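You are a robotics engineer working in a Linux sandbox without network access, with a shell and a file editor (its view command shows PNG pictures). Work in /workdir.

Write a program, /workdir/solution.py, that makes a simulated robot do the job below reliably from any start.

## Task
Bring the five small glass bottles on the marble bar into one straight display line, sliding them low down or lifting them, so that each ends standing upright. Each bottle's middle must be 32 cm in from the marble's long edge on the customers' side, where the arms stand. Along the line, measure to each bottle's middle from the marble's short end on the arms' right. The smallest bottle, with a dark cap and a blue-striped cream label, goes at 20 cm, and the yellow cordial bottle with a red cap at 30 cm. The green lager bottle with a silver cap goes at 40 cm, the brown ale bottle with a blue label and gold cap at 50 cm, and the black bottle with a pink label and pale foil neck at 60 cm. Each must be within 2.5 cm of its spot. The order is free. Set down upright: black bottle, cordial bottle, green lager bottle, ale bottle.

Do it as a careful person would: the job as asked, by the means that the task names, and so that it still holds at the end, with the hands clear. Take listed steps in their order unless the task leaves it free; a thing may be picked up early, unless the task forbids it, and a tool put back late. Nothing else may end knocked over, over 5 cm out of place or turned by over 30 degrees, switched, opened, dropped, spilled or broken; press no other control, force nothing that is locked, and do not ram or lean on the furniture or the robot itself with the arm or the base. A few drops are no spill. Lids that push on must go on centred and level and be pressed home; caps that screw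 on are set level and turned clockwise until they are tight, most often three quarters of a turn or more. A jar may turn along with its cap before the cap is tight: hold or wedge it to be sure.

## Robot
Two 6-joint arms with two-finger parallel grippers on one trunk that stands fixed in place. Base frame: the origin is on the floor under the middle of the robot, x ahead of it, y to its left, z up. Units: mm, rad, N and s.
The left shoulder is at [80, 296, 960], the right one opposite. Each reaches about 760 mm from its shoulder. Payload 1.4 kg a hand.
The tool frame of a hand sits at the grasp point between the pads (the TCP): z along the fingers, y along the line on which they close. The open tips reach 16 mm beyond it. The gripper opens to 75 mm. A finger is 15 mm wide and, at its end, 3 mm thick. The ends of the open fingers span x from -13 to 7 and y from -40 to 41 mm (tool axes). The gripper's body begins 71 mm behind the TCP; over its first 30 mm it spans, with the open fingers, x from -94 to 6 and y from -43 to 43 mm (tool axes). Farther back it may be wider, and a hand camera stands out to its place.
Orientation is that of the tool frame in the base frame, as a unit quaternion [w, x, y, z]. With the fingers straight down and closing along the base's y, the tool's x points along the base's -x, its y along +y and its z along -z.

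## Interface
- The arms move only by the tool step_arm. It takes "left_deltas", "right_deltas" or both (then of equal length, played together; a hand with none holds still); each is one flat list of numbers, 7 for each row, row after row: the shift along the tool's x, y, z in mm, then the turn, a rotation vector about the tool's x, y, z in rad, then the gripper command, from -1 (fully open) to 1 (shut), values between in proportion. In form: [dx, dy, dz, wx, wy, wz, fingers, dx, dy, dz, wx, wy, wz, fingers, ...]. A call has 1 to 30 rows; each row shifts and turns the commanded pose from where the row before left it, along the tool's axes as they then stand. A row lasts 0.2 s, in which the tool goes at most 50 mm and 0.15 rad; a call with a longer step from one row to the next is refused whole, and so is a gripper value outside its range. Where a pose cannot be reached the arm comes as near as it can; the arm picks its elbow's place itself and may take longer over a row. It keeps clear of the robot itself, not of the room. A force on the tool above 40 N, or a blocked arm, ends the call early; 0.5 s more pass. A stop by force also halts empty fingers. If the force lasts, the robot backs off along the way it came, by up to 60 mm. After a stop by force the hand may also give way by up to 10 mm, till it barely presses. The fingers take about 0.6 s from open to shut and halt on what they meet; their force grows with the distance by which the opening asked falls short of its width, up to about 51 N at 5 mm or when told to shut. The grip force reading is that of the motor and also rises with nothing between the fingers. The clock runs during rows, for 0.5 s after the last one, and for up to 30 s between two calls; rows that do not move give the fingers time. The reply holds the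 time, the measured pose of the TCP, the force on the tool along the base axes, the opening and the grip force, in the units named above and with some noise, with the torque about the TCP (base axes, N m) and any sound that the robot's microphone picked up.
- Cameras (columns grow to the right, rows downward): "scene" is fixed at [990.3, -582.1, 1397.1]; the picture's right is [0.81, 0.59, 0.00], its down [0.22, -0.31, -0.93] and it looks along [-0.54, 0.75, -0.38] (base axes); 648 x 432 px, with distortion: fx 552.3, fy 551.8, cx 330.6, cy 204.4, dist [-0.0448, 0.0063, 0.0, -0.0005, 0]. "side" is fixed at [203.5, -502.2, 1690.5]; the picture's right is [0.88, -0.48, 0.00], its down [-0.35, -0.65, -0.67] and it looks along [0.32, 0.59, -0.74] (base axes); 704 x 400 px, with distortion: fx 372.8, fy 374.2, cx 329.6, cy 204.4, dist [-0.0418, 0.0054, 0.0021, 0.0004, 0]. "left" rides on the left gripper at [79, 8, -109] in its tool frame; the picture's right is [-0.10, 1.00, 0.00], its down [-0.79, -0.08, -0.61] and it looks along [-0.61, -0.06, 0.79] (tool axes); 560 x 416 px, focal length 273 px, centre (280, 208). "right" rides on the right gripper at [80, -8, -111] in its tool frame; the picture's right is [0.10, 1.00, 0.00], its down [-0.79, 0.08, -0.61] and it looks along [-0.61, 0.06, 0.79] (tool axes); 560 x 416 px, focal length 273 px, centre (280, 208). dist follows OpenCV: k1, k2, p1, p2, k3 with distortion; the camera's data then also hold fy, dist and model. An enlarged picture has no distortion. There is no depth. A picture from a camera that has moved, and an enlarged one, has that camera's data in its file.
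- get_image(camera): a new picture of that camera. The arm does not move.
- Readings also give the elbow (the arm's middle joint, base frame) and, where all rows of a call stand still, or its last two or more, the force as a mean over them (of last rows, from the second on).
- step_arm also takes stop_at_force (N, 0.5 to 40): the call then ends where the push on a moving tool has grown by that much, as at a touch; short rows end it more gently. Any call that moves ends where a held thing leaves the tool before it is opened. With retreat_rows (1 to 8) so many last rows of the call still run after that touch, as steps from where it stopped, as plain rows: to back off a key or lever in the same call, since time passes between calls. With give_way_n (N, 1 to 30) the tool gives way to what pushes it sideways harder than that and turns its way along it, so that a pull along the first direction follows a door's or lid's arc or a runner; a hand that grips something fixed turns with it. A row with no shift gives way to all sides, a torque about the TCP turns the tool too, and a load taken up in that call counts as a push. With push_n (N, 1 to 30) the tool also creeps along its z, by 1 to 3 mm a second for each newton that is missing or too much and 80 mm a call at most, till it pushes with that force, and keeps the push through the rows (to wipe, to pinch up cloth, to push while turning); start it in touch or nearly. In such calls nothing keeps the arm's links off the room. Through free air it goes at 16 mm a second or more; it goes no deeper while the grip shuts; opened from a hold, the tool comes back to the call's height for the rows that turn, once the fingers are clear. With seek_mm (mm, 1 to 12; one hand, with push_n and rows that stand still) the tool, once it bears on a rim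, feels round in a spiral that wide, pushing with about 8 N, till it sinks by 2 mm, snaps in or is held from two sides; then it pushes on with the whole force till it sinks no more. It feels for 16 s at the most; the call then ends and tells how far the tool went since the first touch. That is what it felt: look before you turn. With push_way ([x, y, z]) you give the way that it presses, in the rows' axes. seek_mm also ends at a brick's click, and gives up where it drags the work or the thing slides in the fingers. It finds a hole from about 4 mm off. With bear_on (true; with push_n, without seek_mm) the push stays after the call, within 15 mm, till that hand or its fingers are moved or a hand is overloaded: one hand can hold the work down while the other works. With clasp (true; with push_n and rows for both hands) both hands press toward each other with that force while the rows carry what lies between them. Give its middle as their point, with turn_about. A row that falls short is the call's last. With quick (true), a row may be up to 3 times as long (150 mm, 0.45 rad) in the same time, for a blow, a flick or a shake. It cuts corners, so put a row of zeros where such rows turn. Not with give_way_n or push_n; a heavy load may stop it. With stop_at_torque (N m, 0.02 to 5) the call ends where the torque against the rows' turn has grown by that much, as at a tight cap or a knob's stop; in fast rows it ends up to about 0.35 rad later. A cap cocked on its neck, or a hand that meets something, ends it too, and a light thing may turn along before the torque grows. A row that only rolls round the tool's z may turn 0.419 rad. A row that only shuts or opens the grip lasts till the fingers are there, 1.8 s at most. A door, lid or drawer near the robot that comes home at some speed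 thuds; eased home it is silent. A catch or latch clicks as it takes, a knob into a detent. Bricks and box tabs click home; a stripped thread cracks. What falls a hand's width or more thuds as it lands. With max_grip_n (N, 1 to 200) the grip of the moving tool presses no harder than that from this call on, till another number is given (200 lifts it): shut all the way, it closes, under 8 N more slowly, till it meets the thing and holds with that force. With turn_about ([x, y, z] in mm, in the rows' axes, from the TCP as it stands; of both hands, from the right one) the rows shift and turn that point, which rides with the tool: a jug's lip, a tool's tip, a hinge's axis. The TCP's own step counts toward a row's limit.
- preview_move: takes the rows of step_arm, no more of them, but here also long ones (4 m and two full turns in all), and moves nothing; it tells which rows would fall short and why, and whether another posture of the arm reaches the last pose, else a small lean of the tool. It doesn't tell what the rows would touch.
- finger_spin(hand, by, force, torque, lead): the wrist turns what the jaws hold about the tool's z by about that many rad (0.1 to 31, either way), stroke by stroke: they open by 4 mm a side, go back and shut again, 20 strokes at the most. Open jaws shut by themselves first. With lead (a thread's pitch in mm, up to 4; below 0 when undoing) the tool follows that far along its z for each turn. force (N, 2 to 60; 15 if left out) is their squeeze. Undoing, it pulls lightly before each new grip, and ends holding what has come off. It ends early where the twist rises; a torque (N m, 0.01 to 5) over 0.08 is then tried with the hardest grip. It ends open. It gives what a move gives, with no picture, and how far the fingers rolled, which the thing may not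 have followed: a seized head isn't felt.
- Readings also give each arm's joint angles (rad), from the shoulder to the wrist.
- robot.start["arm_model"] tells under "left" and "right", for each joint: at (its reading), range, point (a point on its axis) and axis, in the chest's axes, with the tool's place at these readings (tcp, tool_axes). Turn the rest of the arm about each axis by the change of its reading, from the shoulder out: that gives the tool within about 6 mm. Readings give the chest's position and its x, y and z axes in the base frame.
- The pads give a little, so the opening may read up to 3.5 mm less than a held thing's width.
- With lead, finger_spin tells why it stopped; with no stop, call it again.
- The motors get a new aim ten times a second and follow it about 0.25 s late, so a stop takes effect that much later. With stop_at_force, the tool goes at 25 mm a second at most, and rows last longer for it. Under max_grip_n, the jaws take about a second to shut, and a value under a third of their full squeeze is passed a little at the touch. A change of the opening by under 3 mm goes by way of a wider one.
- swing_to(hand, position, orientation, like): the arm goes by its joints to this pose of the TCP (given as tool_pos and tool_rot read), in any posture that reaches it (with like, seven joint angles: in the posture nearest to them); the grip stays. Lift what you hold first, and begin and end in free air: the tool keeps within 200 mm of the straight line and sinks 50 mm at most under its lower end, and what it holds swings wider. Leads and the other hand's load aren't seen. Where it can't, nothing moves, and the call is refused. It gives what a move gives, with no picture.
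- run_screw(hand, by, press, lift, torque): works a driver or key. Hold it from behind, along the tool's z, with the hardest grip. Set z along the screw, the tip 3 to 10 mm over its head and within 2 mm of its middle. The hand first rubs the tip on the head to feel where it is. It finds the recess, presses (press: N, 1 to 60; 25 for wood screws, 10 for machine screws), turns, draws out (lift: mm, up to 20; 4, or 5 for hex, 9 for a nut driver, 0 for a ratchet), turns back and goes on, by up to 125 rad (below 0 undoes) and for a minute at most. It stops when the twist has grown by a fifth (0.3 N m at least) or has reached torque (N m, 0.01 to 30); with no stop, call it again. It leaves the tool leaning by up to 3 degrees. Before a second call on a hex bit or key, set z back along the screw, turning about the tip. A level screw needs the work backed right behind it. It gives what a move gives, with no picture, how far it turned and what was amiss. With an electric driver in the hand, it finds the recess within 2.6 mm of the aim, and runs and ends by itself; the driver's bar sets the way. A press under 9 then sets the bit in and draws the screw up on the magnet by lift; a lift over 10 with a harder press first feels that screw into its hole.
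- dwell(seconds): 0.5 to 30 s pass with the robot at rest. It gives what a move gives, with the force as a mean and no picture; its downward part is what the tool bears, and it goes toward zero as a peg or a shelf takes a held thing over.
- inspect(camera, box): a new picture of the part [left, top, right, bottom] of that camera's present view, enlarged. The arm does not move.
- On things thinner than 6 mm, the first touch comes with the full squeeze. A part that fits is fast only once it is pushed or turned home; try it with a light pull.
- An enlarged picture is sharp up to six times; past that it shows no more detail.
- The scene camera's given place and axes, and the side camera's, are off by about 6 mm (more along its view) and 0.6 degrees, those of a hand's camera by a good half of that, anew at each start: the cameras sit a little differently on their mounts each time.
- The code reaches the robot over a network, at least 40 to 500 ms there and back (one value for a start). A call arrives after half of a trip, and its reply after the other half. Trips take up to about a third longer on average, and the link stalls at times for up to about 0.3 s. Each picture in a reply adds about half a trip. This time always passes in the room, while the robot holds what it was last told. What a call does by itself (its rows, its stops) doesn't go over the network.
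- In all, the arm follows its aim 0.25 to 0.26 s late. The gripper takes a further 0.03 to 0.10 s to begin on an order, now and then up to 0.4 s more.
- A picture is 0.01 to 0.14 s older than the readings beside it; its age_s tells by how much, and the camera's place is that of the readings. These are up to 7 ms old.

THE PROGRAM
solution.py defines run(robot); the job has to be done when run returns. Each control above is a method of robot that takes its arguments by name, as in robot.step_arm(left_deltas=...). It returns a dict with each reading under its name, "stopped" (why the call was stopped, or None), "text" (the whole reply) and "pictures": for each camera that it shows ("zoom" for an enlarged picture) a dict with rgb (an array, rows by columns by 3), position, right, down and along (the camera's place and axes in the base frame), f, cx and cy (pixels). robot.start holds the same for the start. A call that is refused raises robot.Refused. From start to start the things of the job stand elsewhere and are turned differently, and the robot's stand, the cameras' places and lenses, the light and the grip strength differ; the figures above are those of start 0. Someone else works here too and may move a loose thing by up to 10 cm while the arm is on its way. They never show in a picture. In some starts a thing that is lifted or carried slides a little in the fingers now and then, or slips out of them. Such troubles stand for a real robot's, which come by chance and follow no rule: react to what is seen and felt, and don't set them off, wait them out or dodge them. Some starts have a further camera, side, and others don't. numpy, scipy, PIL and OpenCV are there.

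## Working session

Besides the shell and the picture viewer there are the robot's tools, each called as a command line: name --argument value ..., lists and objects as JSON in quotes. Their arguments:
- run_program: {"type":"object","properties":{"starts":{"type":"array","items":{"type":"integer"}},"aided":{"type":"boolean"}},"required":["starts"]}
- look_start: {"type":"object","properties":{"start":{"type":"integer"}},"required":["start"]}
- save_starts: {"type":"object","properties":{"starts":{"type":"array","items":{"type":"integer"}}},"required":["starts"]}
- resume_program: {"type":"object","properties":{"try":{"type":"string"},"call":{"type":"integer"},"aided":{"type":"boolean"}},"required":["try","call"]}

Start 0 reads:
t: 0.0
left_tool_pos: [298.8, 246.3, 884.2]
left_tool_rot: [0.001, -0.001, 1.0, 0.003]
left_wrist_force: [-0.2, 0.1, 0.8]
left_moment: [0.02, -0.03, 0.0]
left_width: 75.0
left_finger_force: 0.1
left_joint angles: [0.19, 0.133, 0.0, 2.072, 0.935, 1.576, 0.194]
left_elbow: [114.1, 289.8, 1222.0]
right_tool_pos: [298.8, -244.1, 884.3]
right_tool_rot: [0.0, 0.001, 1.0, 0.003]
right_wrist_force: [-0.4, 0.7, 0.0]
right_moment: [0.03, -0.02, -0.04]
right_width: 75.0
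right_finger_force: 0.0
right_joint angles: [0.192, 0.133, 0.0, 2.073, 0.934, 1.566, 0.194]
right_elbow: [114.0, -289.2, 1221.9]
chest position: [-0.0, 0.0, 960.1]
chest axes: [[1.0, 0.0, 0.0], [0.0, 1.0, 0.0], [0.0, 0.0, 1.0]]
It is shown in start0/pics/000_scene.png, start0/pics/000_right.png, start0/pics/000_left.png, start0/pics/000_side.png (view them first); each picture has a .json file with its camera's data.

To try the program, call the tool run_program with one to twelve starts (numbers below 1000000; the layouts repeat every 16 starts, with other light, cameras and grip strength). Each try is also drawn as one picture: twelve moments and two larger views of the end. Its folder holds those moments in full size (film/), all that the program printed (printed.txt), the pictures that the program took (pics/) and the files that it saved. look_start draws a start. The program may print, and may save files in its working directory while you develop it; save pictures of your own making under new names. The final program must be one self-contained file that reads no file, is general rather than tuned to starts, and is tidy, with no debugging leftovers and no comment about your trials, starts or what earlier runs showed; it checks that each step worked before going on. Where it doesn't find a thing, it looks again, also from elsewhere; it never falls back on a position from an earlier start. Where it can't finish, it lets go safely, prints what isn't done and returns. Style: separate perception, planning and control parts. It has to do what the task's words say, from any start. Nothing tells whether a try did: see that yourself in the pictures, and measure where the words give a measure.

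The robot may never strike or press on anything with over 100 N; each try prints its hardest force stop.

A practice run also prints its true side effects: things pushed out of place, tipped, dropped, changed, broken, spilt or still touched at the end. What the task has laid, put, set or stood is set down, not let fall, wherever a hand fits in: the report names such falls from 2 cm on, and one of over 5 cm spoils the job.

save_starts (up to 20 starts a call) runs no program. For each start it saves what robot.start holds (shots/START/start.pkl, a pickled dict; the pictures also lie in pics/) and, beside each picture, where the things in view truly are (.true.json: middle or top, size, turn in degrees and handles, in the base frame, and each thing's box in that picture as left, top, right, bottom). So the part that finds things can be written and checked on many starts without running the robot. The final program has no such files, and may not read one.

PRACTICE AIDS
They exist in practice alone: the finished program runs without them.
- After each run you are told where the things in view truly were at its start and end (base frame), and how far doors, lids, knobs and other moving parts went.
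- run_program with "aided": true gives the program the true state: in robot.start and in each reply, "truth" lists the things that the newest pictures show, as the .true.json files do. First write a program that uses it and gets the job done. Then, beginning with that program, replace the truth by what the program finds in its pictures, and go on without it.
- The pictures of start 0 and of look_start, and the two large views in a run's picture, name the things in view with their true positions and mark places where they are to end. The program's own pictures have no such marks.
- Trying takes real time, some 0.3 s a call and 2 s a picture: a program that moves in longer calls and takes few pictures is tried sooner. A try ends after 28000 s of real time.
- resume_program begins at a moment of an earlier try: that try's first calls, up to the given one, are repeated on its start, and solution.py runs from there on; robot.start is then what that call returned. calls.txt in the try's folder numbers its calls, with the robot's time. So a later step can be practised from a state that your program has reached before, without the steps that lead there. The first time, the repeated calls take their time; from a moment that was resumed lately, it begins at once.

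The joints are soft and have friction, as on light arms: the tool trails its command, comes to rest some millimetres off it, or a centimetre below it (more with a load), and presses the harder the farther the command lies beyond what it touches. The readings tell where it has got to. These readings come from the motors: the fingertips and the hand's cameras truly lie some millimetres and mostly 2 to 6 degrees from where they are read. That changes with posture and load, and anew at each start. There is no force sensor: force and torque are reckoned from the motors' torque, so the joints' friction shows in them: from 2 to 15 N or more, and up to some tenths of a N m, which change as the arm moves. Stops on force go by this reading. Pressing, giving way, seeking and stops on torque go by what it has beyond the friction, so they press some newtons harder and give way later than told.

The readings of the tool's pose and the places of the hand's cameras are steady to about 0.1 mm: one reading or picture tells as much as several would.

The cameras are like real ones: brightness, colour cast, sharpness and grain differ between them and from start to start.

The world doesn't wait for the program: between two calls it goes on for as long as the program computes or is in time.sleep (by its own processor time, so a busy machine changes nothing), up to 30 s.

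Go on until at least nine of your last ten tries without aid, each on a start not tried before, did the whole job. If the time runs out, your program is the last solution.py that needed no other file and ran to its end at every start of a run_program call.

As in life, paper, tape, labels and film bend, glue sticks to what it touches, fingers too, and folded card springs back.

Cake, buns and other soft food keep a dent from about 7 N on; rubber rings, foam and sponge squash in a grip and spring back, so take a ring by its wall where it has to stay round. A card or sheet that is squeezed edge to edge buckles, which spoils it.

```bash
cd /workdir; ls -laR . | head -50; cat start0/pics/*.json; nproc; python3 -c "import cv2, scipy, numpy; print(cv2.__version__, scipy.__version__, numpy.__version__)"; pip list 2>/dev/null
```

```text
.:
total 16
drwxr-xr-x  4 agent agent 4096 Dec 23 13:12 .
drwxr-xr-x 22 root  root  4096 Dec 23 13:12 ..
drwxr-xr-x  2 agent agent 4096 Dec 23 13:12 pics
drwxr-xr-x  3 agent agent 4096 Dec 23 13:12 start0

./pics:
total 8
drwxr-xr-x 2 agent agent 4096 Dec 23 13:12 .
drwxr-xr-x 4 agent agent 4096 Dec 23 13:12 ..

./start0:
total 12
drwxr-xr-x 3 agent agent 4096 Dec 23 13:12 .
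drwxr-xr-x 4 agent agent 4096 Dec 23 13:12 ..
drwxr-xr-x 2 agent agent 4096 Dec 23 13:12 pics

./start0/pics:
total 1304
drwxr-xr-x 2 agent agent   4096 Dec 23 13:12 .
drwxr-xr-x 3 agent agent   4096 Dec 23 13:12 ..
-rw-r--r-- 1 agent agent    196 Jan  1  1970 000_left.json
-rw-r--r-- 1 agent agent 222040 Jan  1  1970 000_left.png
-rw-r--r-- 1 agent agent    193 Jan  1  1970 000_right.json
-rw-r--r-- 1 agent agent 308165 Jan  1  1970 000_right.png
-rw-r--r-- 1 agent agent    272 Jan  1  1970 000_scene.json
-rw-r--r-- 1 agent agent 421047 Jan  1  1970 000_scene.png
-rw-r--r-- 1 agent agent    275 Jan  1  1970 000_side.json
-rw-r--r-- 1 agent agent 351114 Jan  1  1970 000_side.png
{"position": [219.8, 253.8, 993.5], "right": [0.0951, 0.9954, 0.0062], "down": [0.7862, -0.0788, 0.6129], "along": [0.6106, -0.0534, -0.7901], "f": 273.2, "cx": 280.0, "cy": 208.0, "age_s": 0.067}{"position": [217.4, -252.6, 994.9], "right": [-0.0973, 0.9952, 0.0055], "down": [0.7864, 0.0734, 0.6133], "along": [0.61, 0.064, -0.7898], "f": 273.2, "cx": 280.0, "cy": 208.0, "age_s": 0.089}{"position": [990.3, -582.1, 1397.1], "right": [0.8109, 0.5852, 0.0], "down": [0.2221, -0.3077, -0.9252], "along": [-0.5414, 0.7502, -0.3795], "f": 552.3, "cx": 330.6, "cy": 204.4, "fy": 551.8, "dist": [-0.0448, 0.0063, 0.0, -0.0005, 0], "model": "radial", "age_s": 0.091}{"position": [203.5, -502.2, 1690.5], "right": [0.8787, -0.4775, 0.0], "down": [-0.3541, -0.6517, -0.6707], "along": [0.3202, 0.5893, -0.7417], "f": 372.8, "cx": 329.6, "cy": 204.4, "fy": 374.2, "dist": [-0.0418, 0.0054, 0.0021, 0.0004, 0], "model": "radial", "age_s": 0.089}2
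4.12.0 1.16.1 2.3.5
```

View /workdir/start0/pics/000_scene.png

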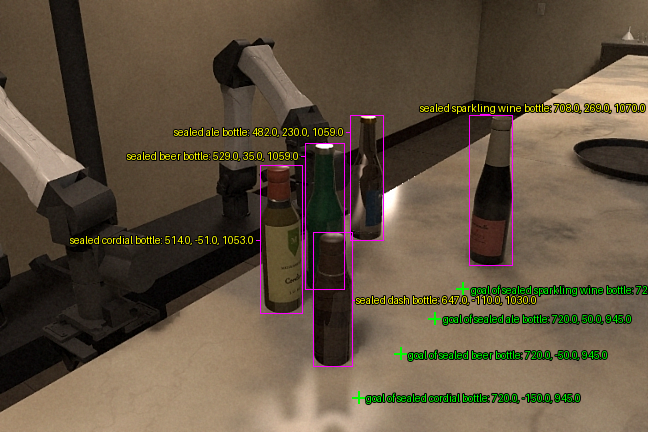

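View /workdir/start0/pics/000_side.png

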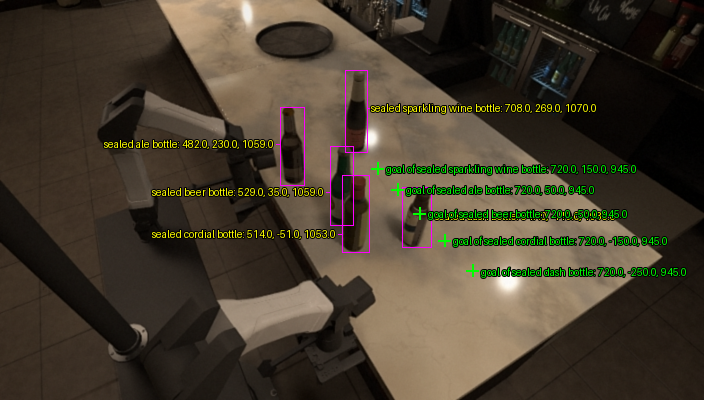

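View /workdir/start0/pics/000_left.png

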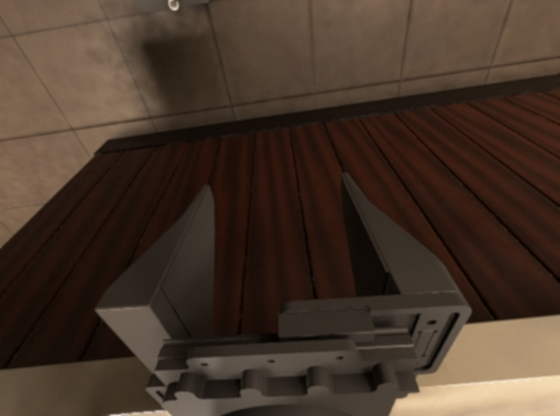

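View /workdir/start0/pics/000_right.png

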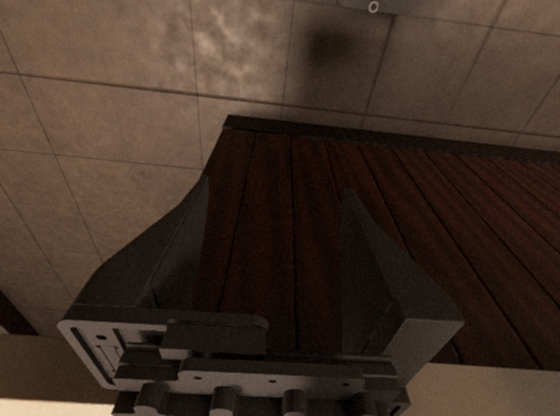

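save_starts --starts '[0,1,2,3,4,5,6,7,8,9,10,11,12,13,14,15,16,17,18,19]'

```text
shots/0: start.pkl, pics/000_scene.true.json, pics/000_right.true.json, pics/000_left.true.json, pics/000_side.true.json
shots/1: start.pkl, pics/000_scene.true.json, pics/000_right.true.json, pics/000_left.true.json, pics/000_side.true.json
shots/2: start.pkl, pics/000_scene.true.json, pics/000_right.true.json, pics/000_left.true.json, pics/000_side.true.json
shots/3: start.pkl, pics/000_scene.true.json, pics/000_right.true.json, pics/000_left.true.json, pics/000_side.true.json
shots/4: start.pkl, pics/000_scene.true.json, pics/000_right.true.json, pics/000_left.true.json, pics/000_side.true.json
shots/5: start.pkl, pics/000_scene.true.json, pics/000_right.true.json, pics/000_left.true.json, pics/000_side.true.json
shots/6: start.pkl, pics/000_scene.true.json, pics/000_right.true.json, pics/000_left.true.json, pics/000_side.true.json
shots/7: start.pkl, pics/000_scene.true.json, pics/000_right.true.json, pics/000_left.true.json, pics/000_side.true.json
shots/8: start.pkl, pics/000_scene.true.json, pics/000_right.true.json, pics/000_left.true.json, pics/000_side.true.json
shots/9: start.pkl, pics/000_scene.true.json, pics/000_right.true.json, pics/000_left.true.json, pics/000_side.true.json
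shots/10: start.pkl, pics/000_scene.true.json, pics/000_right.true.json, pics/000_left.true.json, pics/000_side.true.json
shots/11: start.pkl, pics/000_scene.true.json, pics/000_right.true.json, pics/000_left.true.json, pics/000_side.true.json
shots/12: start.pkl, pics/000_scene.true.json, pics/000_right.true.json, pics/000_left.true.json, pics/000_side.true.json
shots/13: start.pkl, pics/000_scene.true.json, pics/000_right.true.json, pics/000_left.true.json, pics/000_side.true.json
shots/14: start.pkl, pics/000_scene.true.json, pics/000_right.true.json, pics/000_left.true.json, pics/000_side.true.json
shots/15: start.pkl, pics/000_scene.true.json, pics/000_right.true.json, pics/000_left.true.json, pics/000_side.true.json
shots/16: start.pkl, pics/000_scene.true.json, pics/000_right.true.json, pics/000_left.true.json, pics/000_side.true.json
shots/17: start.pkl, pics/000_scene.true.json, pics/000_right.true.json, pics/000_left.true.json, pics/000_side.true.json
shots/18: start.pkl, pics/000_scene.true.json, pics/000_right.true.json, pics/000_left.true.json, pics/000_side.true.json
shots/19: start.pkl, pics/000_scene.true.json, pics/000_right.true.json, pics/000_left.true.json, pics/000_side.true.json
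```

```bash
cd /workdir; mkdir -p dev; cat > dev/mont.py <<'E'
import cv2, numpy as np, sys
def mont(ims, cols, out, scale=1):
    ims=[cv2.imread(i) if isinstance(i,str) else i for i in ims]
    h=max(i.shape[0] for i in ims); w=max(i.shape[1] for i in ims)
    rows=(len(ims)+cols-1)//cols
    M=np.zeros((rows*h,cols*w,3),np.uint8)
    for k,i in enumerate(ims):
        M[k//cols*h:k//cols*h+i.shape[0],k%cols*w:k%cols*w+i.shape[1]]=i
    if scale!=1: M=cv2.resize(M,None,fx=scale,fy=scale,interpolation=cv2.INTER_AREA)
    cv2.imwrite(out,M)
if __name__=='__main__':
    mont(sys.argv[4:],int(sys.argv[2]),sys.argv[1],float(sys.argv[3]))
E
python3 dev/mont.py dev/m1.png 3 1 shots/{0,1,2,3,4,5,6,7,8}/pics/000_scene.png;python3 dev/mont.py dev/m2.png 3 1 shots/{9,10,11,12,13,14,15,16,17}/pics/000_scene.png; python3 dev/mont.py dev/m3.png 3 0.9 shots/{0,1,2,3,4,5,6,7,8,9,10,11}/pics/000_side.png
```

```text
(no output)
```

View /workdir/dev/m1.png

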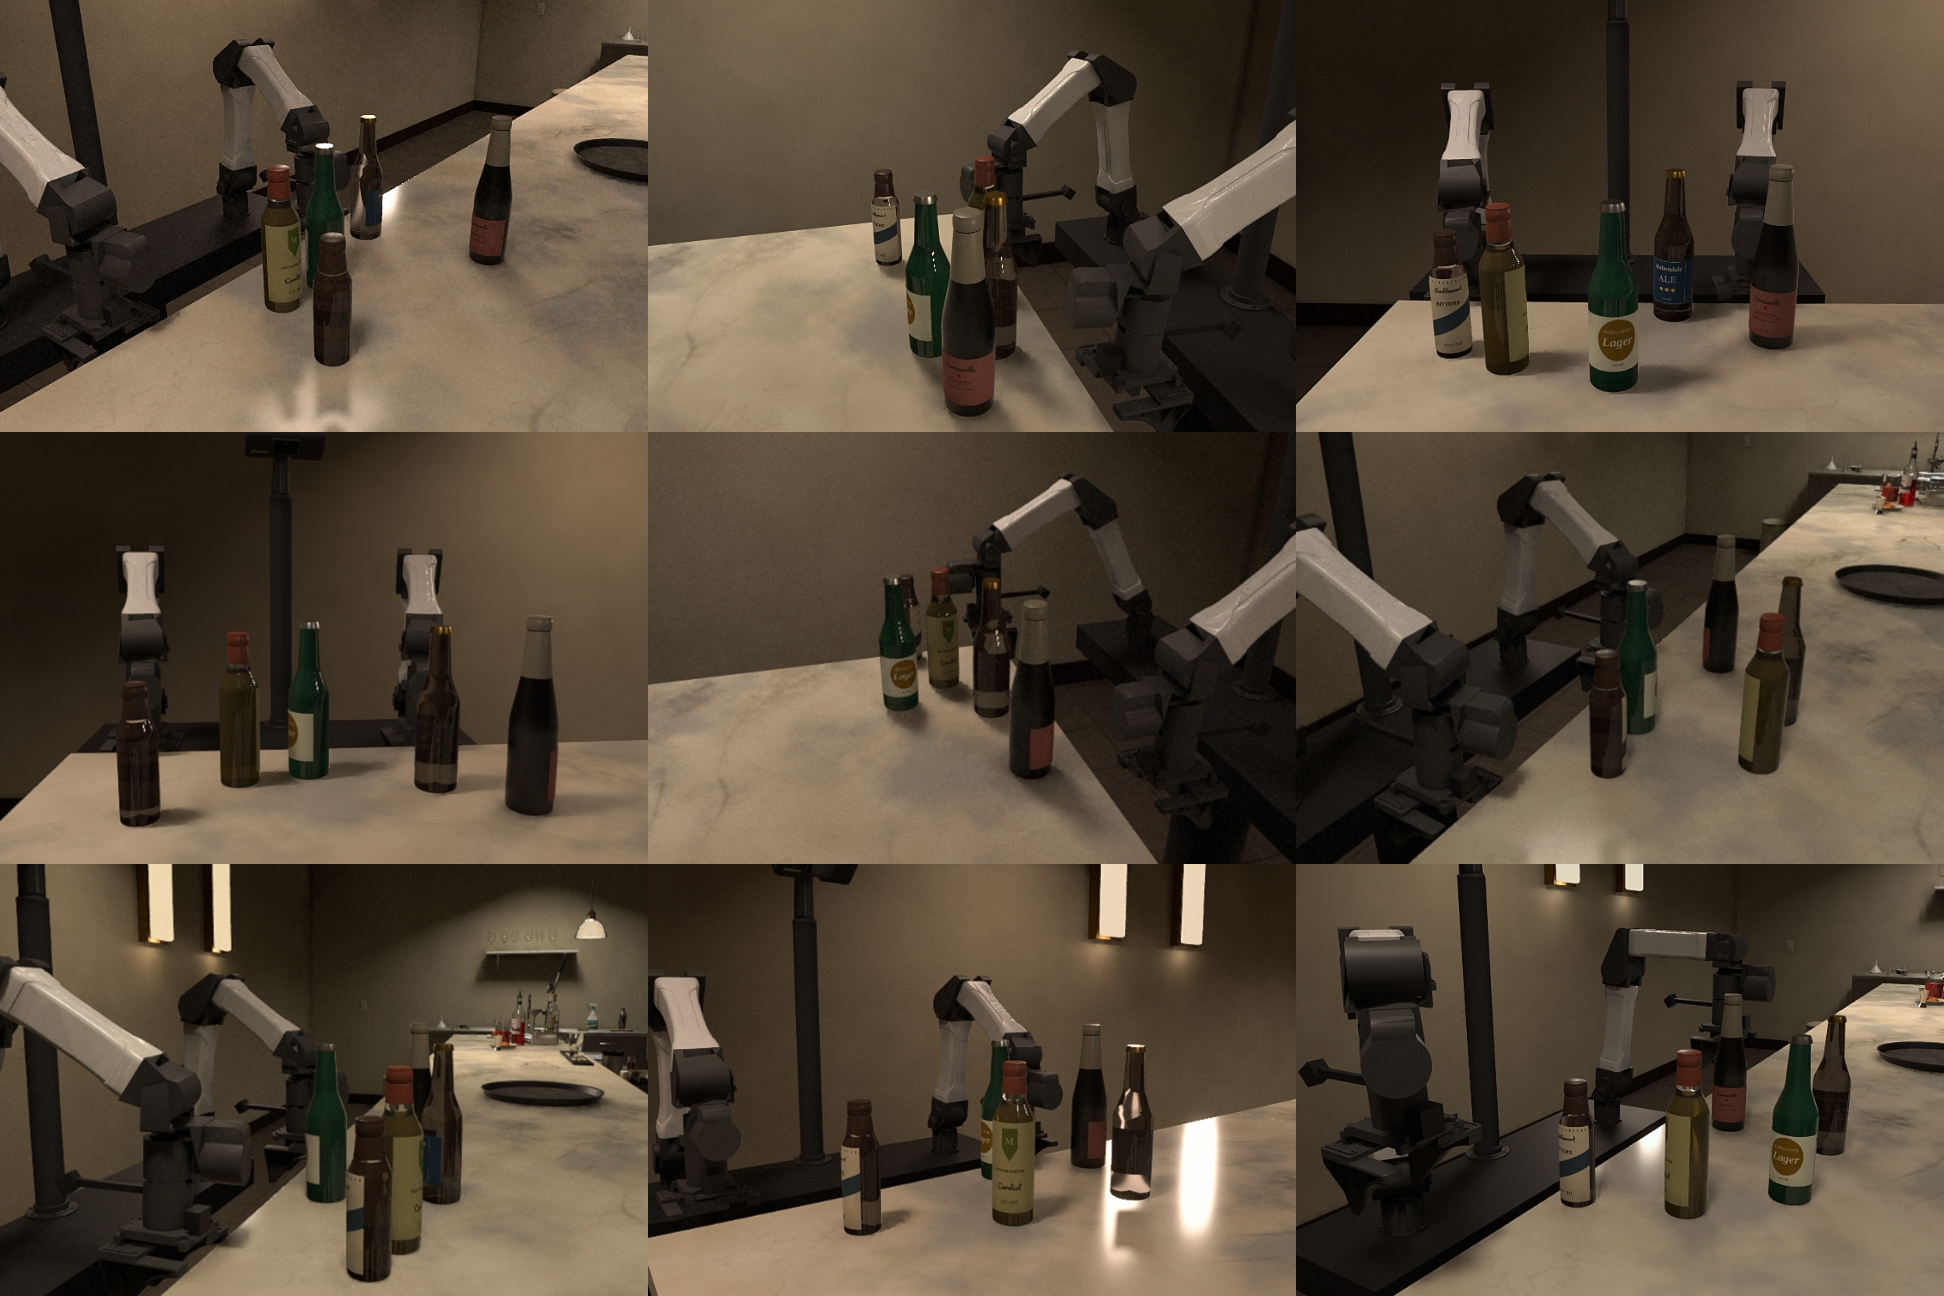

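View /workdir/dev/m2.png

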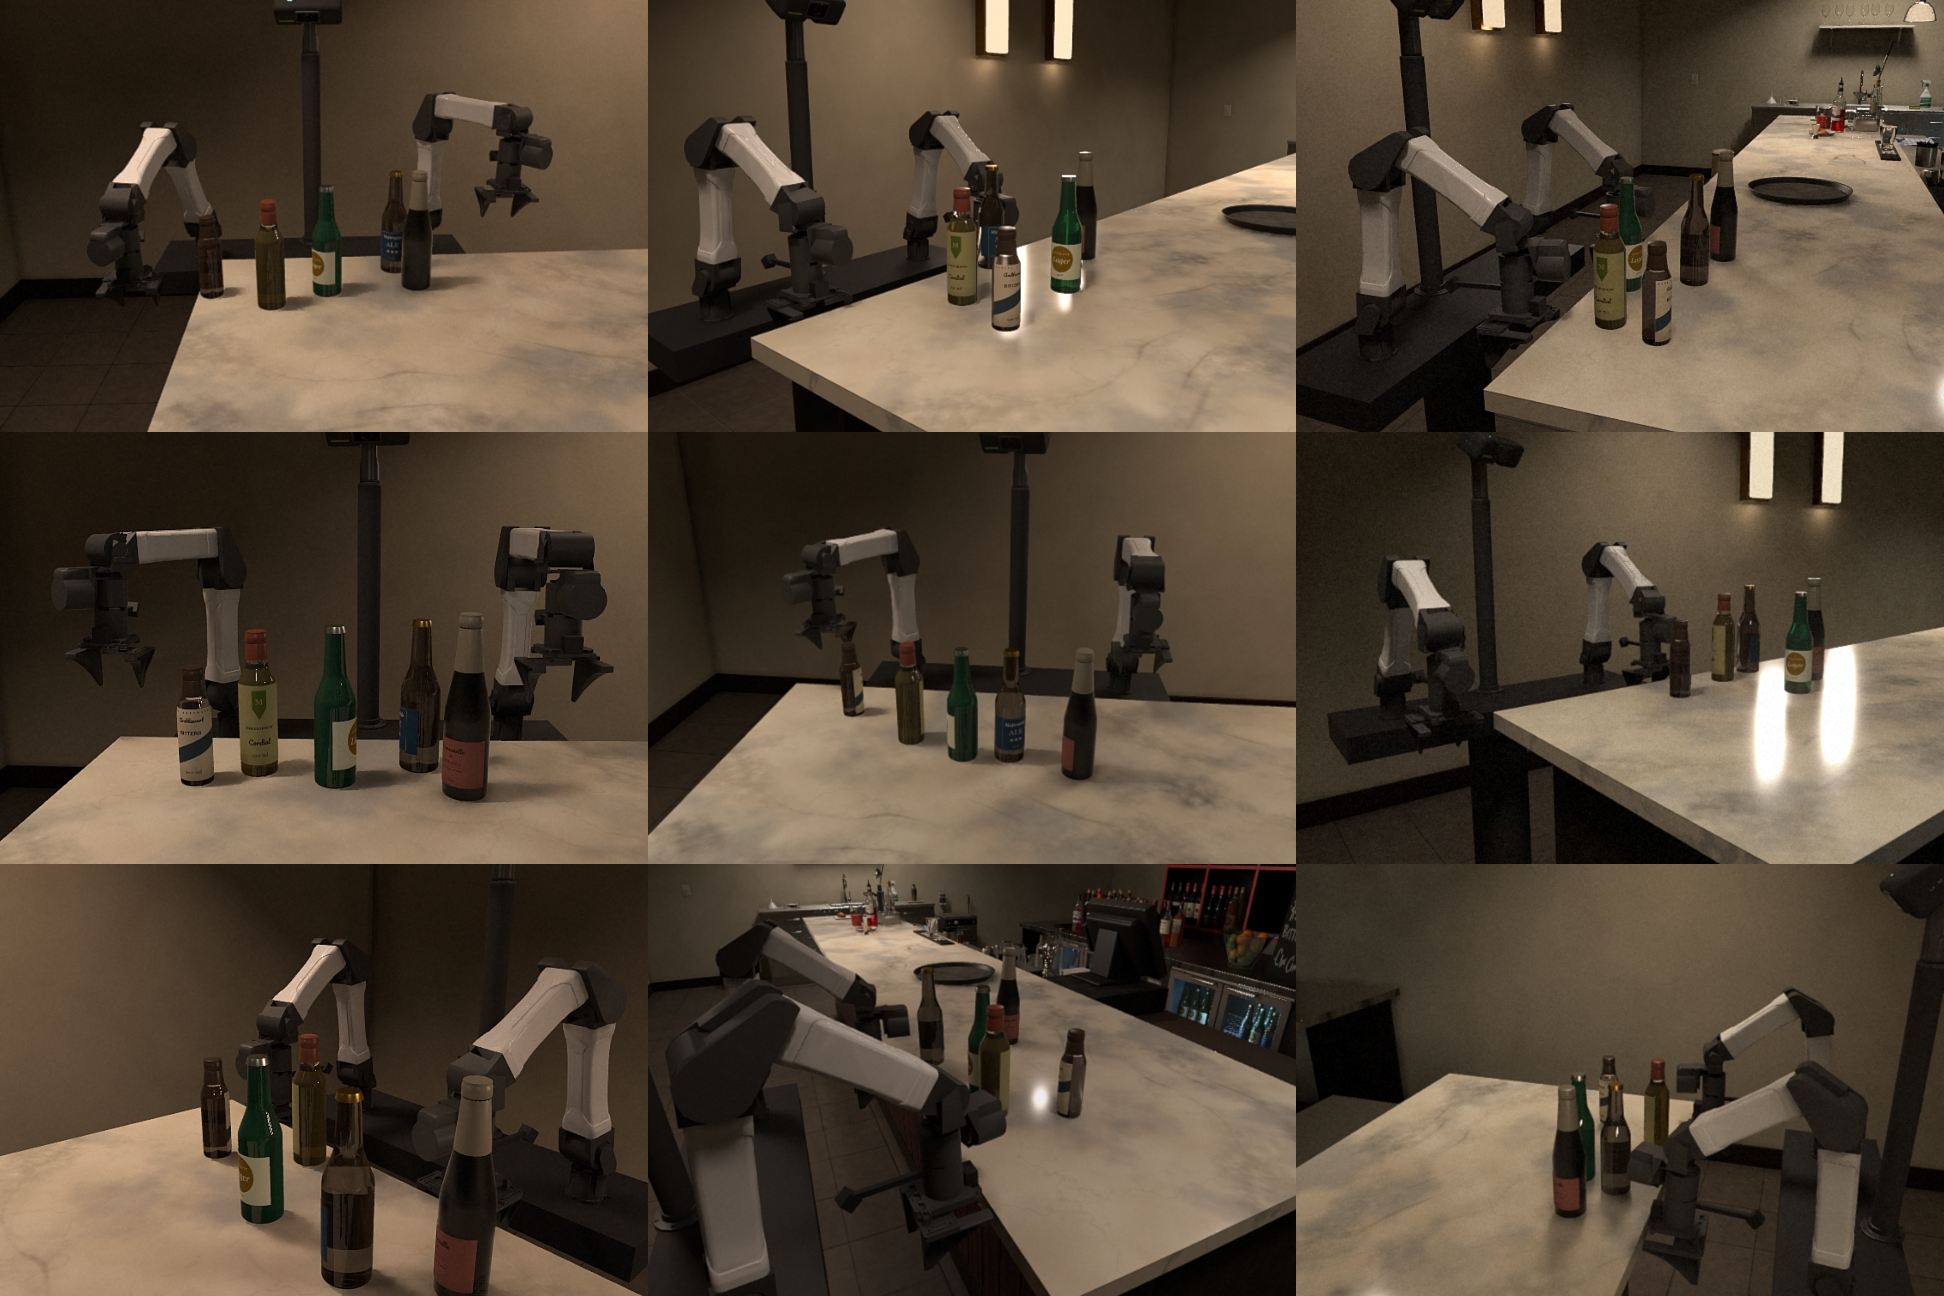

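View /workdir/dev/m3.png

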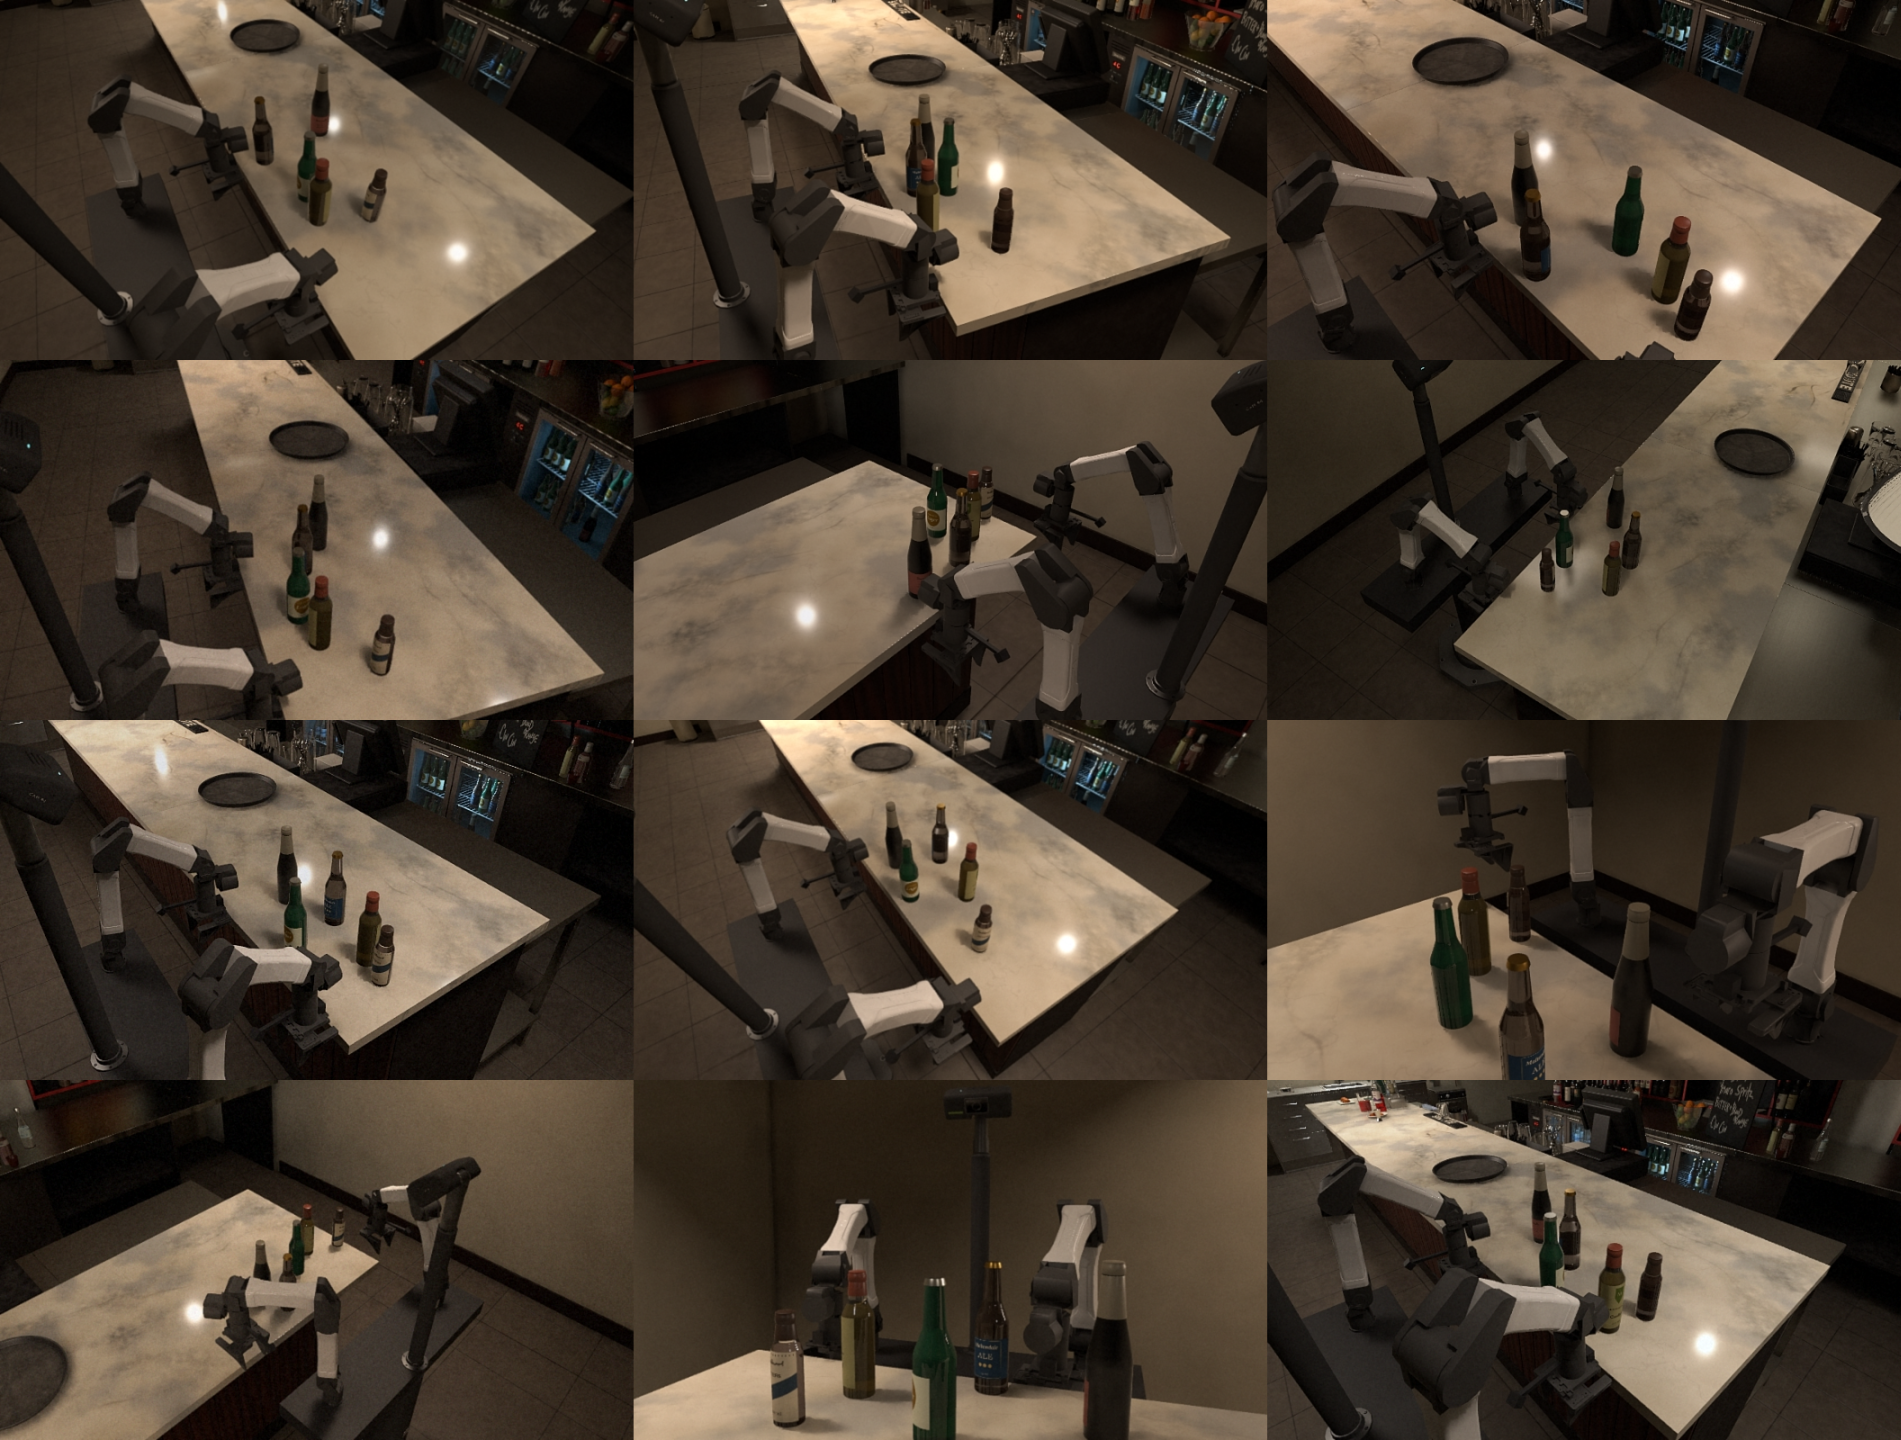

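```bash
cd /workdir; cat > dev/tab.py <<'E'
import json,pickle,glob,sys,numpy as np
for s in map(int,sys.argv[1:]):
    st=pickle.load(open(f'shots/{s}/start.pkl','rb'))
    T={}
    for f in glob.glob(f'shots/{s}/pics/*.true.json'):
        for t in json.load(open(f))['things']: T[t['name']]=t
    print(s,[c for c in st['pictures'] if c=='side'],'L',st['left_tool_pos'],'R',st['right_tool_pos'],st['chest position'][2], end=' ')
    for n,t in T.items():
        if 'top' in t: print(n[:6],t['top'],t['size'],t['yaw'],end=' ')
    print()
    print('    ',' '.join(f"{n.split()[1]}{[int(v) for v in t['centre']]}{int(t['size'][0])}/{int(t['size'][2])}" for n,t in sorted(T.items()) if 'centre' in t))
E
python3 dev/tab.py $(seq 0 19)
```

```text
0 ['side'] L [298.8, 246.3, 884.2] R [298.8, -244.1, 884.3] 960.1 marble [750.0, 450.0, 945.0] [1500.0, 600.0] -90.0 
     ale[482, 230, 1059]60/228 beer[529, 35, 1059]60/228 cordial[514, -51, 1053]56/215 dash[647, -110, 1030]48/170 sparkling[708, 269, 1070]62/250
1 ['side'] L [297.8, 244.6, 889.5] R [299.7, -243.8, 884.3] 960.1 
     ale[487, 133, 1059]60/228 beer[571, 106, 1059]60/228 cordial[449, -55, 1053]56/215 dash[597, -168, 1030]48/170 sparkling[547, 228, 1070]62/250
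2 ['side'] L [296.7, 247.3, 887.5] R [298.2, -244.2, 884.3] 960.0 marble [750.0, 550.0, 945.0] [1500.0, 600.0] -90.0 
     ale[445, 102, 1059]60/228 beer[635, 19, 1059]60/228 cordial[602, -121, 1053]56/215 dash[567, -202, 1030]48/170 sparkling[527, 236, 1070]62/250
3 ['side'] L [299.2, 243.5, 885.4] R [300.0, -244.5, 884.3] 960.2 
     ale[577, 211, 1059]60/228 beer[513, 35, 1059]60/228 cordial[539, -65, 1053]56/215 dash[655, -180, 1030]48/170 sparkling[657, 314, 1070]62/250
4 ['side'] L [305.9, 297.6, 885.3] R [397.8, -300.7, 884.6] 960.1 marble [800.0, 700.0, 945.0] [1500.0, 600.0] -90.0 
     ale[540, 59, 1059]60/228 beer[683, -4, 1059]60/228 cordial[597, -58, 1053]56/215 dash[640, -181, 1030]48/170 sparkling[531, 226, 1070]62/250
5 ['side'] L [300.2, 244.1, 889.3] R [297.0, -245.4, 886.4] 959.9 marble [750.0, 450.0, 945.0] [1500.0, 600.0] -90.0 
     ale[693, 128, 1059]60/228 beer[500, 11, 1059]60/228 cordial[695, -13, 1053]56/215 dash[514, -112, 1030]48/170 sparkling[550, 279, 1070]62/250
6 ['side'] L [300.1, 244.3, 893.9] R [304.4, -248.4, 893.3] 960.0 marble [750.0, 550.0, 945.0] [1500.0, 600.0] -90.0 
     ale[642, 14, 1059]60/228 beer[479, -25, 1059]60/228 cordial[608, -166, 1053]56/215 dash[590, -242, 1030]48/170 sparkling[587, 176, 1070]62/250
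7 ['side'] L [305.9, 300.0, 884.5] R [305.8, -299.8, 884.4] 960.0 marble [800.0, 500.0, 945.0] [1500.0, 600.0] -90.0 
     ale[693, 231, 1059]60/228 beer[505, 124, 1059]60/228 cordial[663, 25, 1053]56/215 dash[577, -156, 1030]48/170 sparkling[544, 295, 1070]62/250
8 ['side'] L [306.2, 302.6, 1033.2] R [237.1, -463.5, 1034.7] 960.0 marble [650.0, 350.0, 945.0] [1500.0, 600.0] -90.0 
     ale[601, 132, 1059]60/228 beer[593, -77, 1059]60/228 cordial[482, -184, 1053]56/215 dash[342, -231, 1030]48/170 sparkling[414, 162, 1070]62/250
9 ['side'] L [237.1, 463.3, 1034.6] R [379.6, -407.1, 884.9] 959.9 marble [650.0, 650.0, 945.0] [1500.0, 600.0] -90.0 
     ale[381, 175, 1059]60/228 beer[491, 18, 1059]60/228 cordial[545, -95, 1053]56/215 dash[490, -221, 1030]48/170 sparkling[473, 208, 1070]62/250
10 ['side'] L [299.8, 246.1, 884.1] R [297.6, -246.1, 884.4] 959.9 marble [750.0, 500.0, 945.0] [1500.0, 600.0] -90.0 
     ale[448, 157, 1059]60/228 beer[662, 129, 1059]60/228 cordial[549, -53, 1053]56/215 dash[686, -97, 1030]48/170 sparkling[570, 353, 1070]62/250
11 ['side'] L [299.7, 246.3, 884.3] R [297.9, -244.2, 884.1] 960.0 marble [750.0, 450.0, 945.0] [1500.0, 600.0] -90.0 
     ale[587, 50, 1059]60/228 beer[465, -23, 1059]60/228 cordial[494, -191, 1053]56/215 dash[589, -224, 1030]48/170 sparkling[615, 215, 1070]62/250
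12 ['side'] L [305.5, 300.6, 1032.5] R [235.0, -461.5, 1034.4] 960.0 
     ale[418, 67, 1059]60/228 beer[476, -60, 1059]60/228 cordial[441, -176, 1053]56/215 dash[481, -261, 1030]48/170 sparkling[510, 120, 1070]62/250
13 ['side'] L [306.3, 300.4, 1033.0] R [237.5, -461.9, 1034.0] 960.0 marble [650.0, 350.0, 945.0] [1500.0, 600.0] -90.0 
     ale[585, 19, 1059]60/228 beer[592, -74, 1059]60/228 cordial[542, -191, 1053]56/215 dash[441, -350, 1030]48/170 sparkling[629, 152, 1070]62/250
14 ['side'] L [303.1, 300.3, 886.7] R [398.4, -299.5, 884.5] 960.1 marble [800.0, 700.0, 945.0] [1500.0, 600.0] -90.0 
     ale[509, 497, 1059]60/228 beer[727, 423, 1059]60/228 cordial[539, 372, 1053]56/215 dash[589, 186, 1030]48/170 sparkling[665, 556, 1070]62/250
15 ['side'] L [299.9, 244.0, 885.5] R [300.0, -246.2, 884.6] 960.0 marble [750.0, 550.0, 945.0] [1500.0, 600.0] -90.0 
     ale[626, 278, 1059]60/228 beer[623, 99, 1059]60/228 cordial[462, 3, 1053]56/215 dash[569, -119, 1030]48/170 sparkling[547, 383, 1070]62/250
16 ['side'] L [298.4, 244.5, 884.2] R [299.4, -244.1, 884.4] 959.9 marble [750.0, 450.0, 945.0] [1500.0, 600.0] -90.0 
     ale[482, 230, 1059]60/228 beer[529, 35, 1059]60/228 cordial[514, -51, 1053]56/215 dash[647, -110, 1030]48/170 sparkling[708, 269, 1070]62/250
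17 ['side'] L [299.4, 245.0, 889.0] R [300.0, -243.7, 884.5] 960.0 marble [750.0, 550.0, 945.0] [1500.0, 600.0] -90.0 
     ale[487, 133, 1059]60/228 beer[571, 106, 1059]60/228 cordial[449, -55, 1053]56/215 dash[597, -168, 1030]48/170 sparkling[547, 228, 1070]62/250
18 ['side'] L [295.9, 246.5, 887.4] R [300.1, -246.8, 884.2] 959.9 marble [750.0, 550.0, 945.0] [1500.0, 600.0] -90.0 
     ale[445, 102, 1059]60/228 beer[635, 19, 1059]60/228 cordial[602, -121, 1053]56/215 dash[567, -202, 1030]48/170 sparkling[527, 236, 1070]62/250
19 ['side'] L [299.5, 245.4, 884.7] R [299.7, -244.2, 884.5] 960.1 marble [750.0, 550.0, 945.0] [1500.0, 600.0] -90.0 
     ale[577, 211, 1059]60/228 beer[513, 35, 1059]60/228 cordial[539, -65, 1053]56/215 dash[655, -180, 1030]48/170 sparkling[657, 314, 1070]62/250
```

look_start --start 9

```text
t: 0.0
left_tool_pos: [237.1, 463.3, 1034.6]
left_tool_rot: [0.0, -0.002, 1.0, 0.005]
left_wrist_force: [0.7, -0.8, -0.1]
left_moment: [0.02, 0.01, 0.02]
left_width: 75.0
left_finger_force: 0.1
left_joint angles: [-0.632, 0.023, 0.0, 1.585, 1.527, 1.58, -0.628]
left_elbow: [80.9, 315.1, 1224.1]
right_tool_pos: [379.6, -407.1, 884.9]
right_tool_rot: [0.003, -0.004, 1.0, 0.002]
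right_wrist_force: [0.0, 0.4, -1.0]
right_moment: [0.02, -0.04, 0.0]
right_width: 75.0
right_finger_force: 0.1
right_joint angles: [-0.288, 0.454, 0.0, 1.646, 1.037, 1.564, -0.297]
right_elbow: [189.9, -339.2, 1197.0]
chest position: [-0.1, 0.3, 959.9]
chest axes: [[1.0, 0.0, 0.0], [0.0, 1.0, 0.0], [0.0, 0.0, 1.0]]
pictures: runs/002_start9/pics/000_scene.png, runs/002_start9/pics/000_right.png, runs/002_start9/pics/000_left.png, runs/002_start9/pics/000_side.png
```

```bash
cd /workdir; python3 dev/mont.py dev/m1.png 2 1 runs/002_start9/pics/000_{scene,side,left,right}.png
```

```text
(no output)
```

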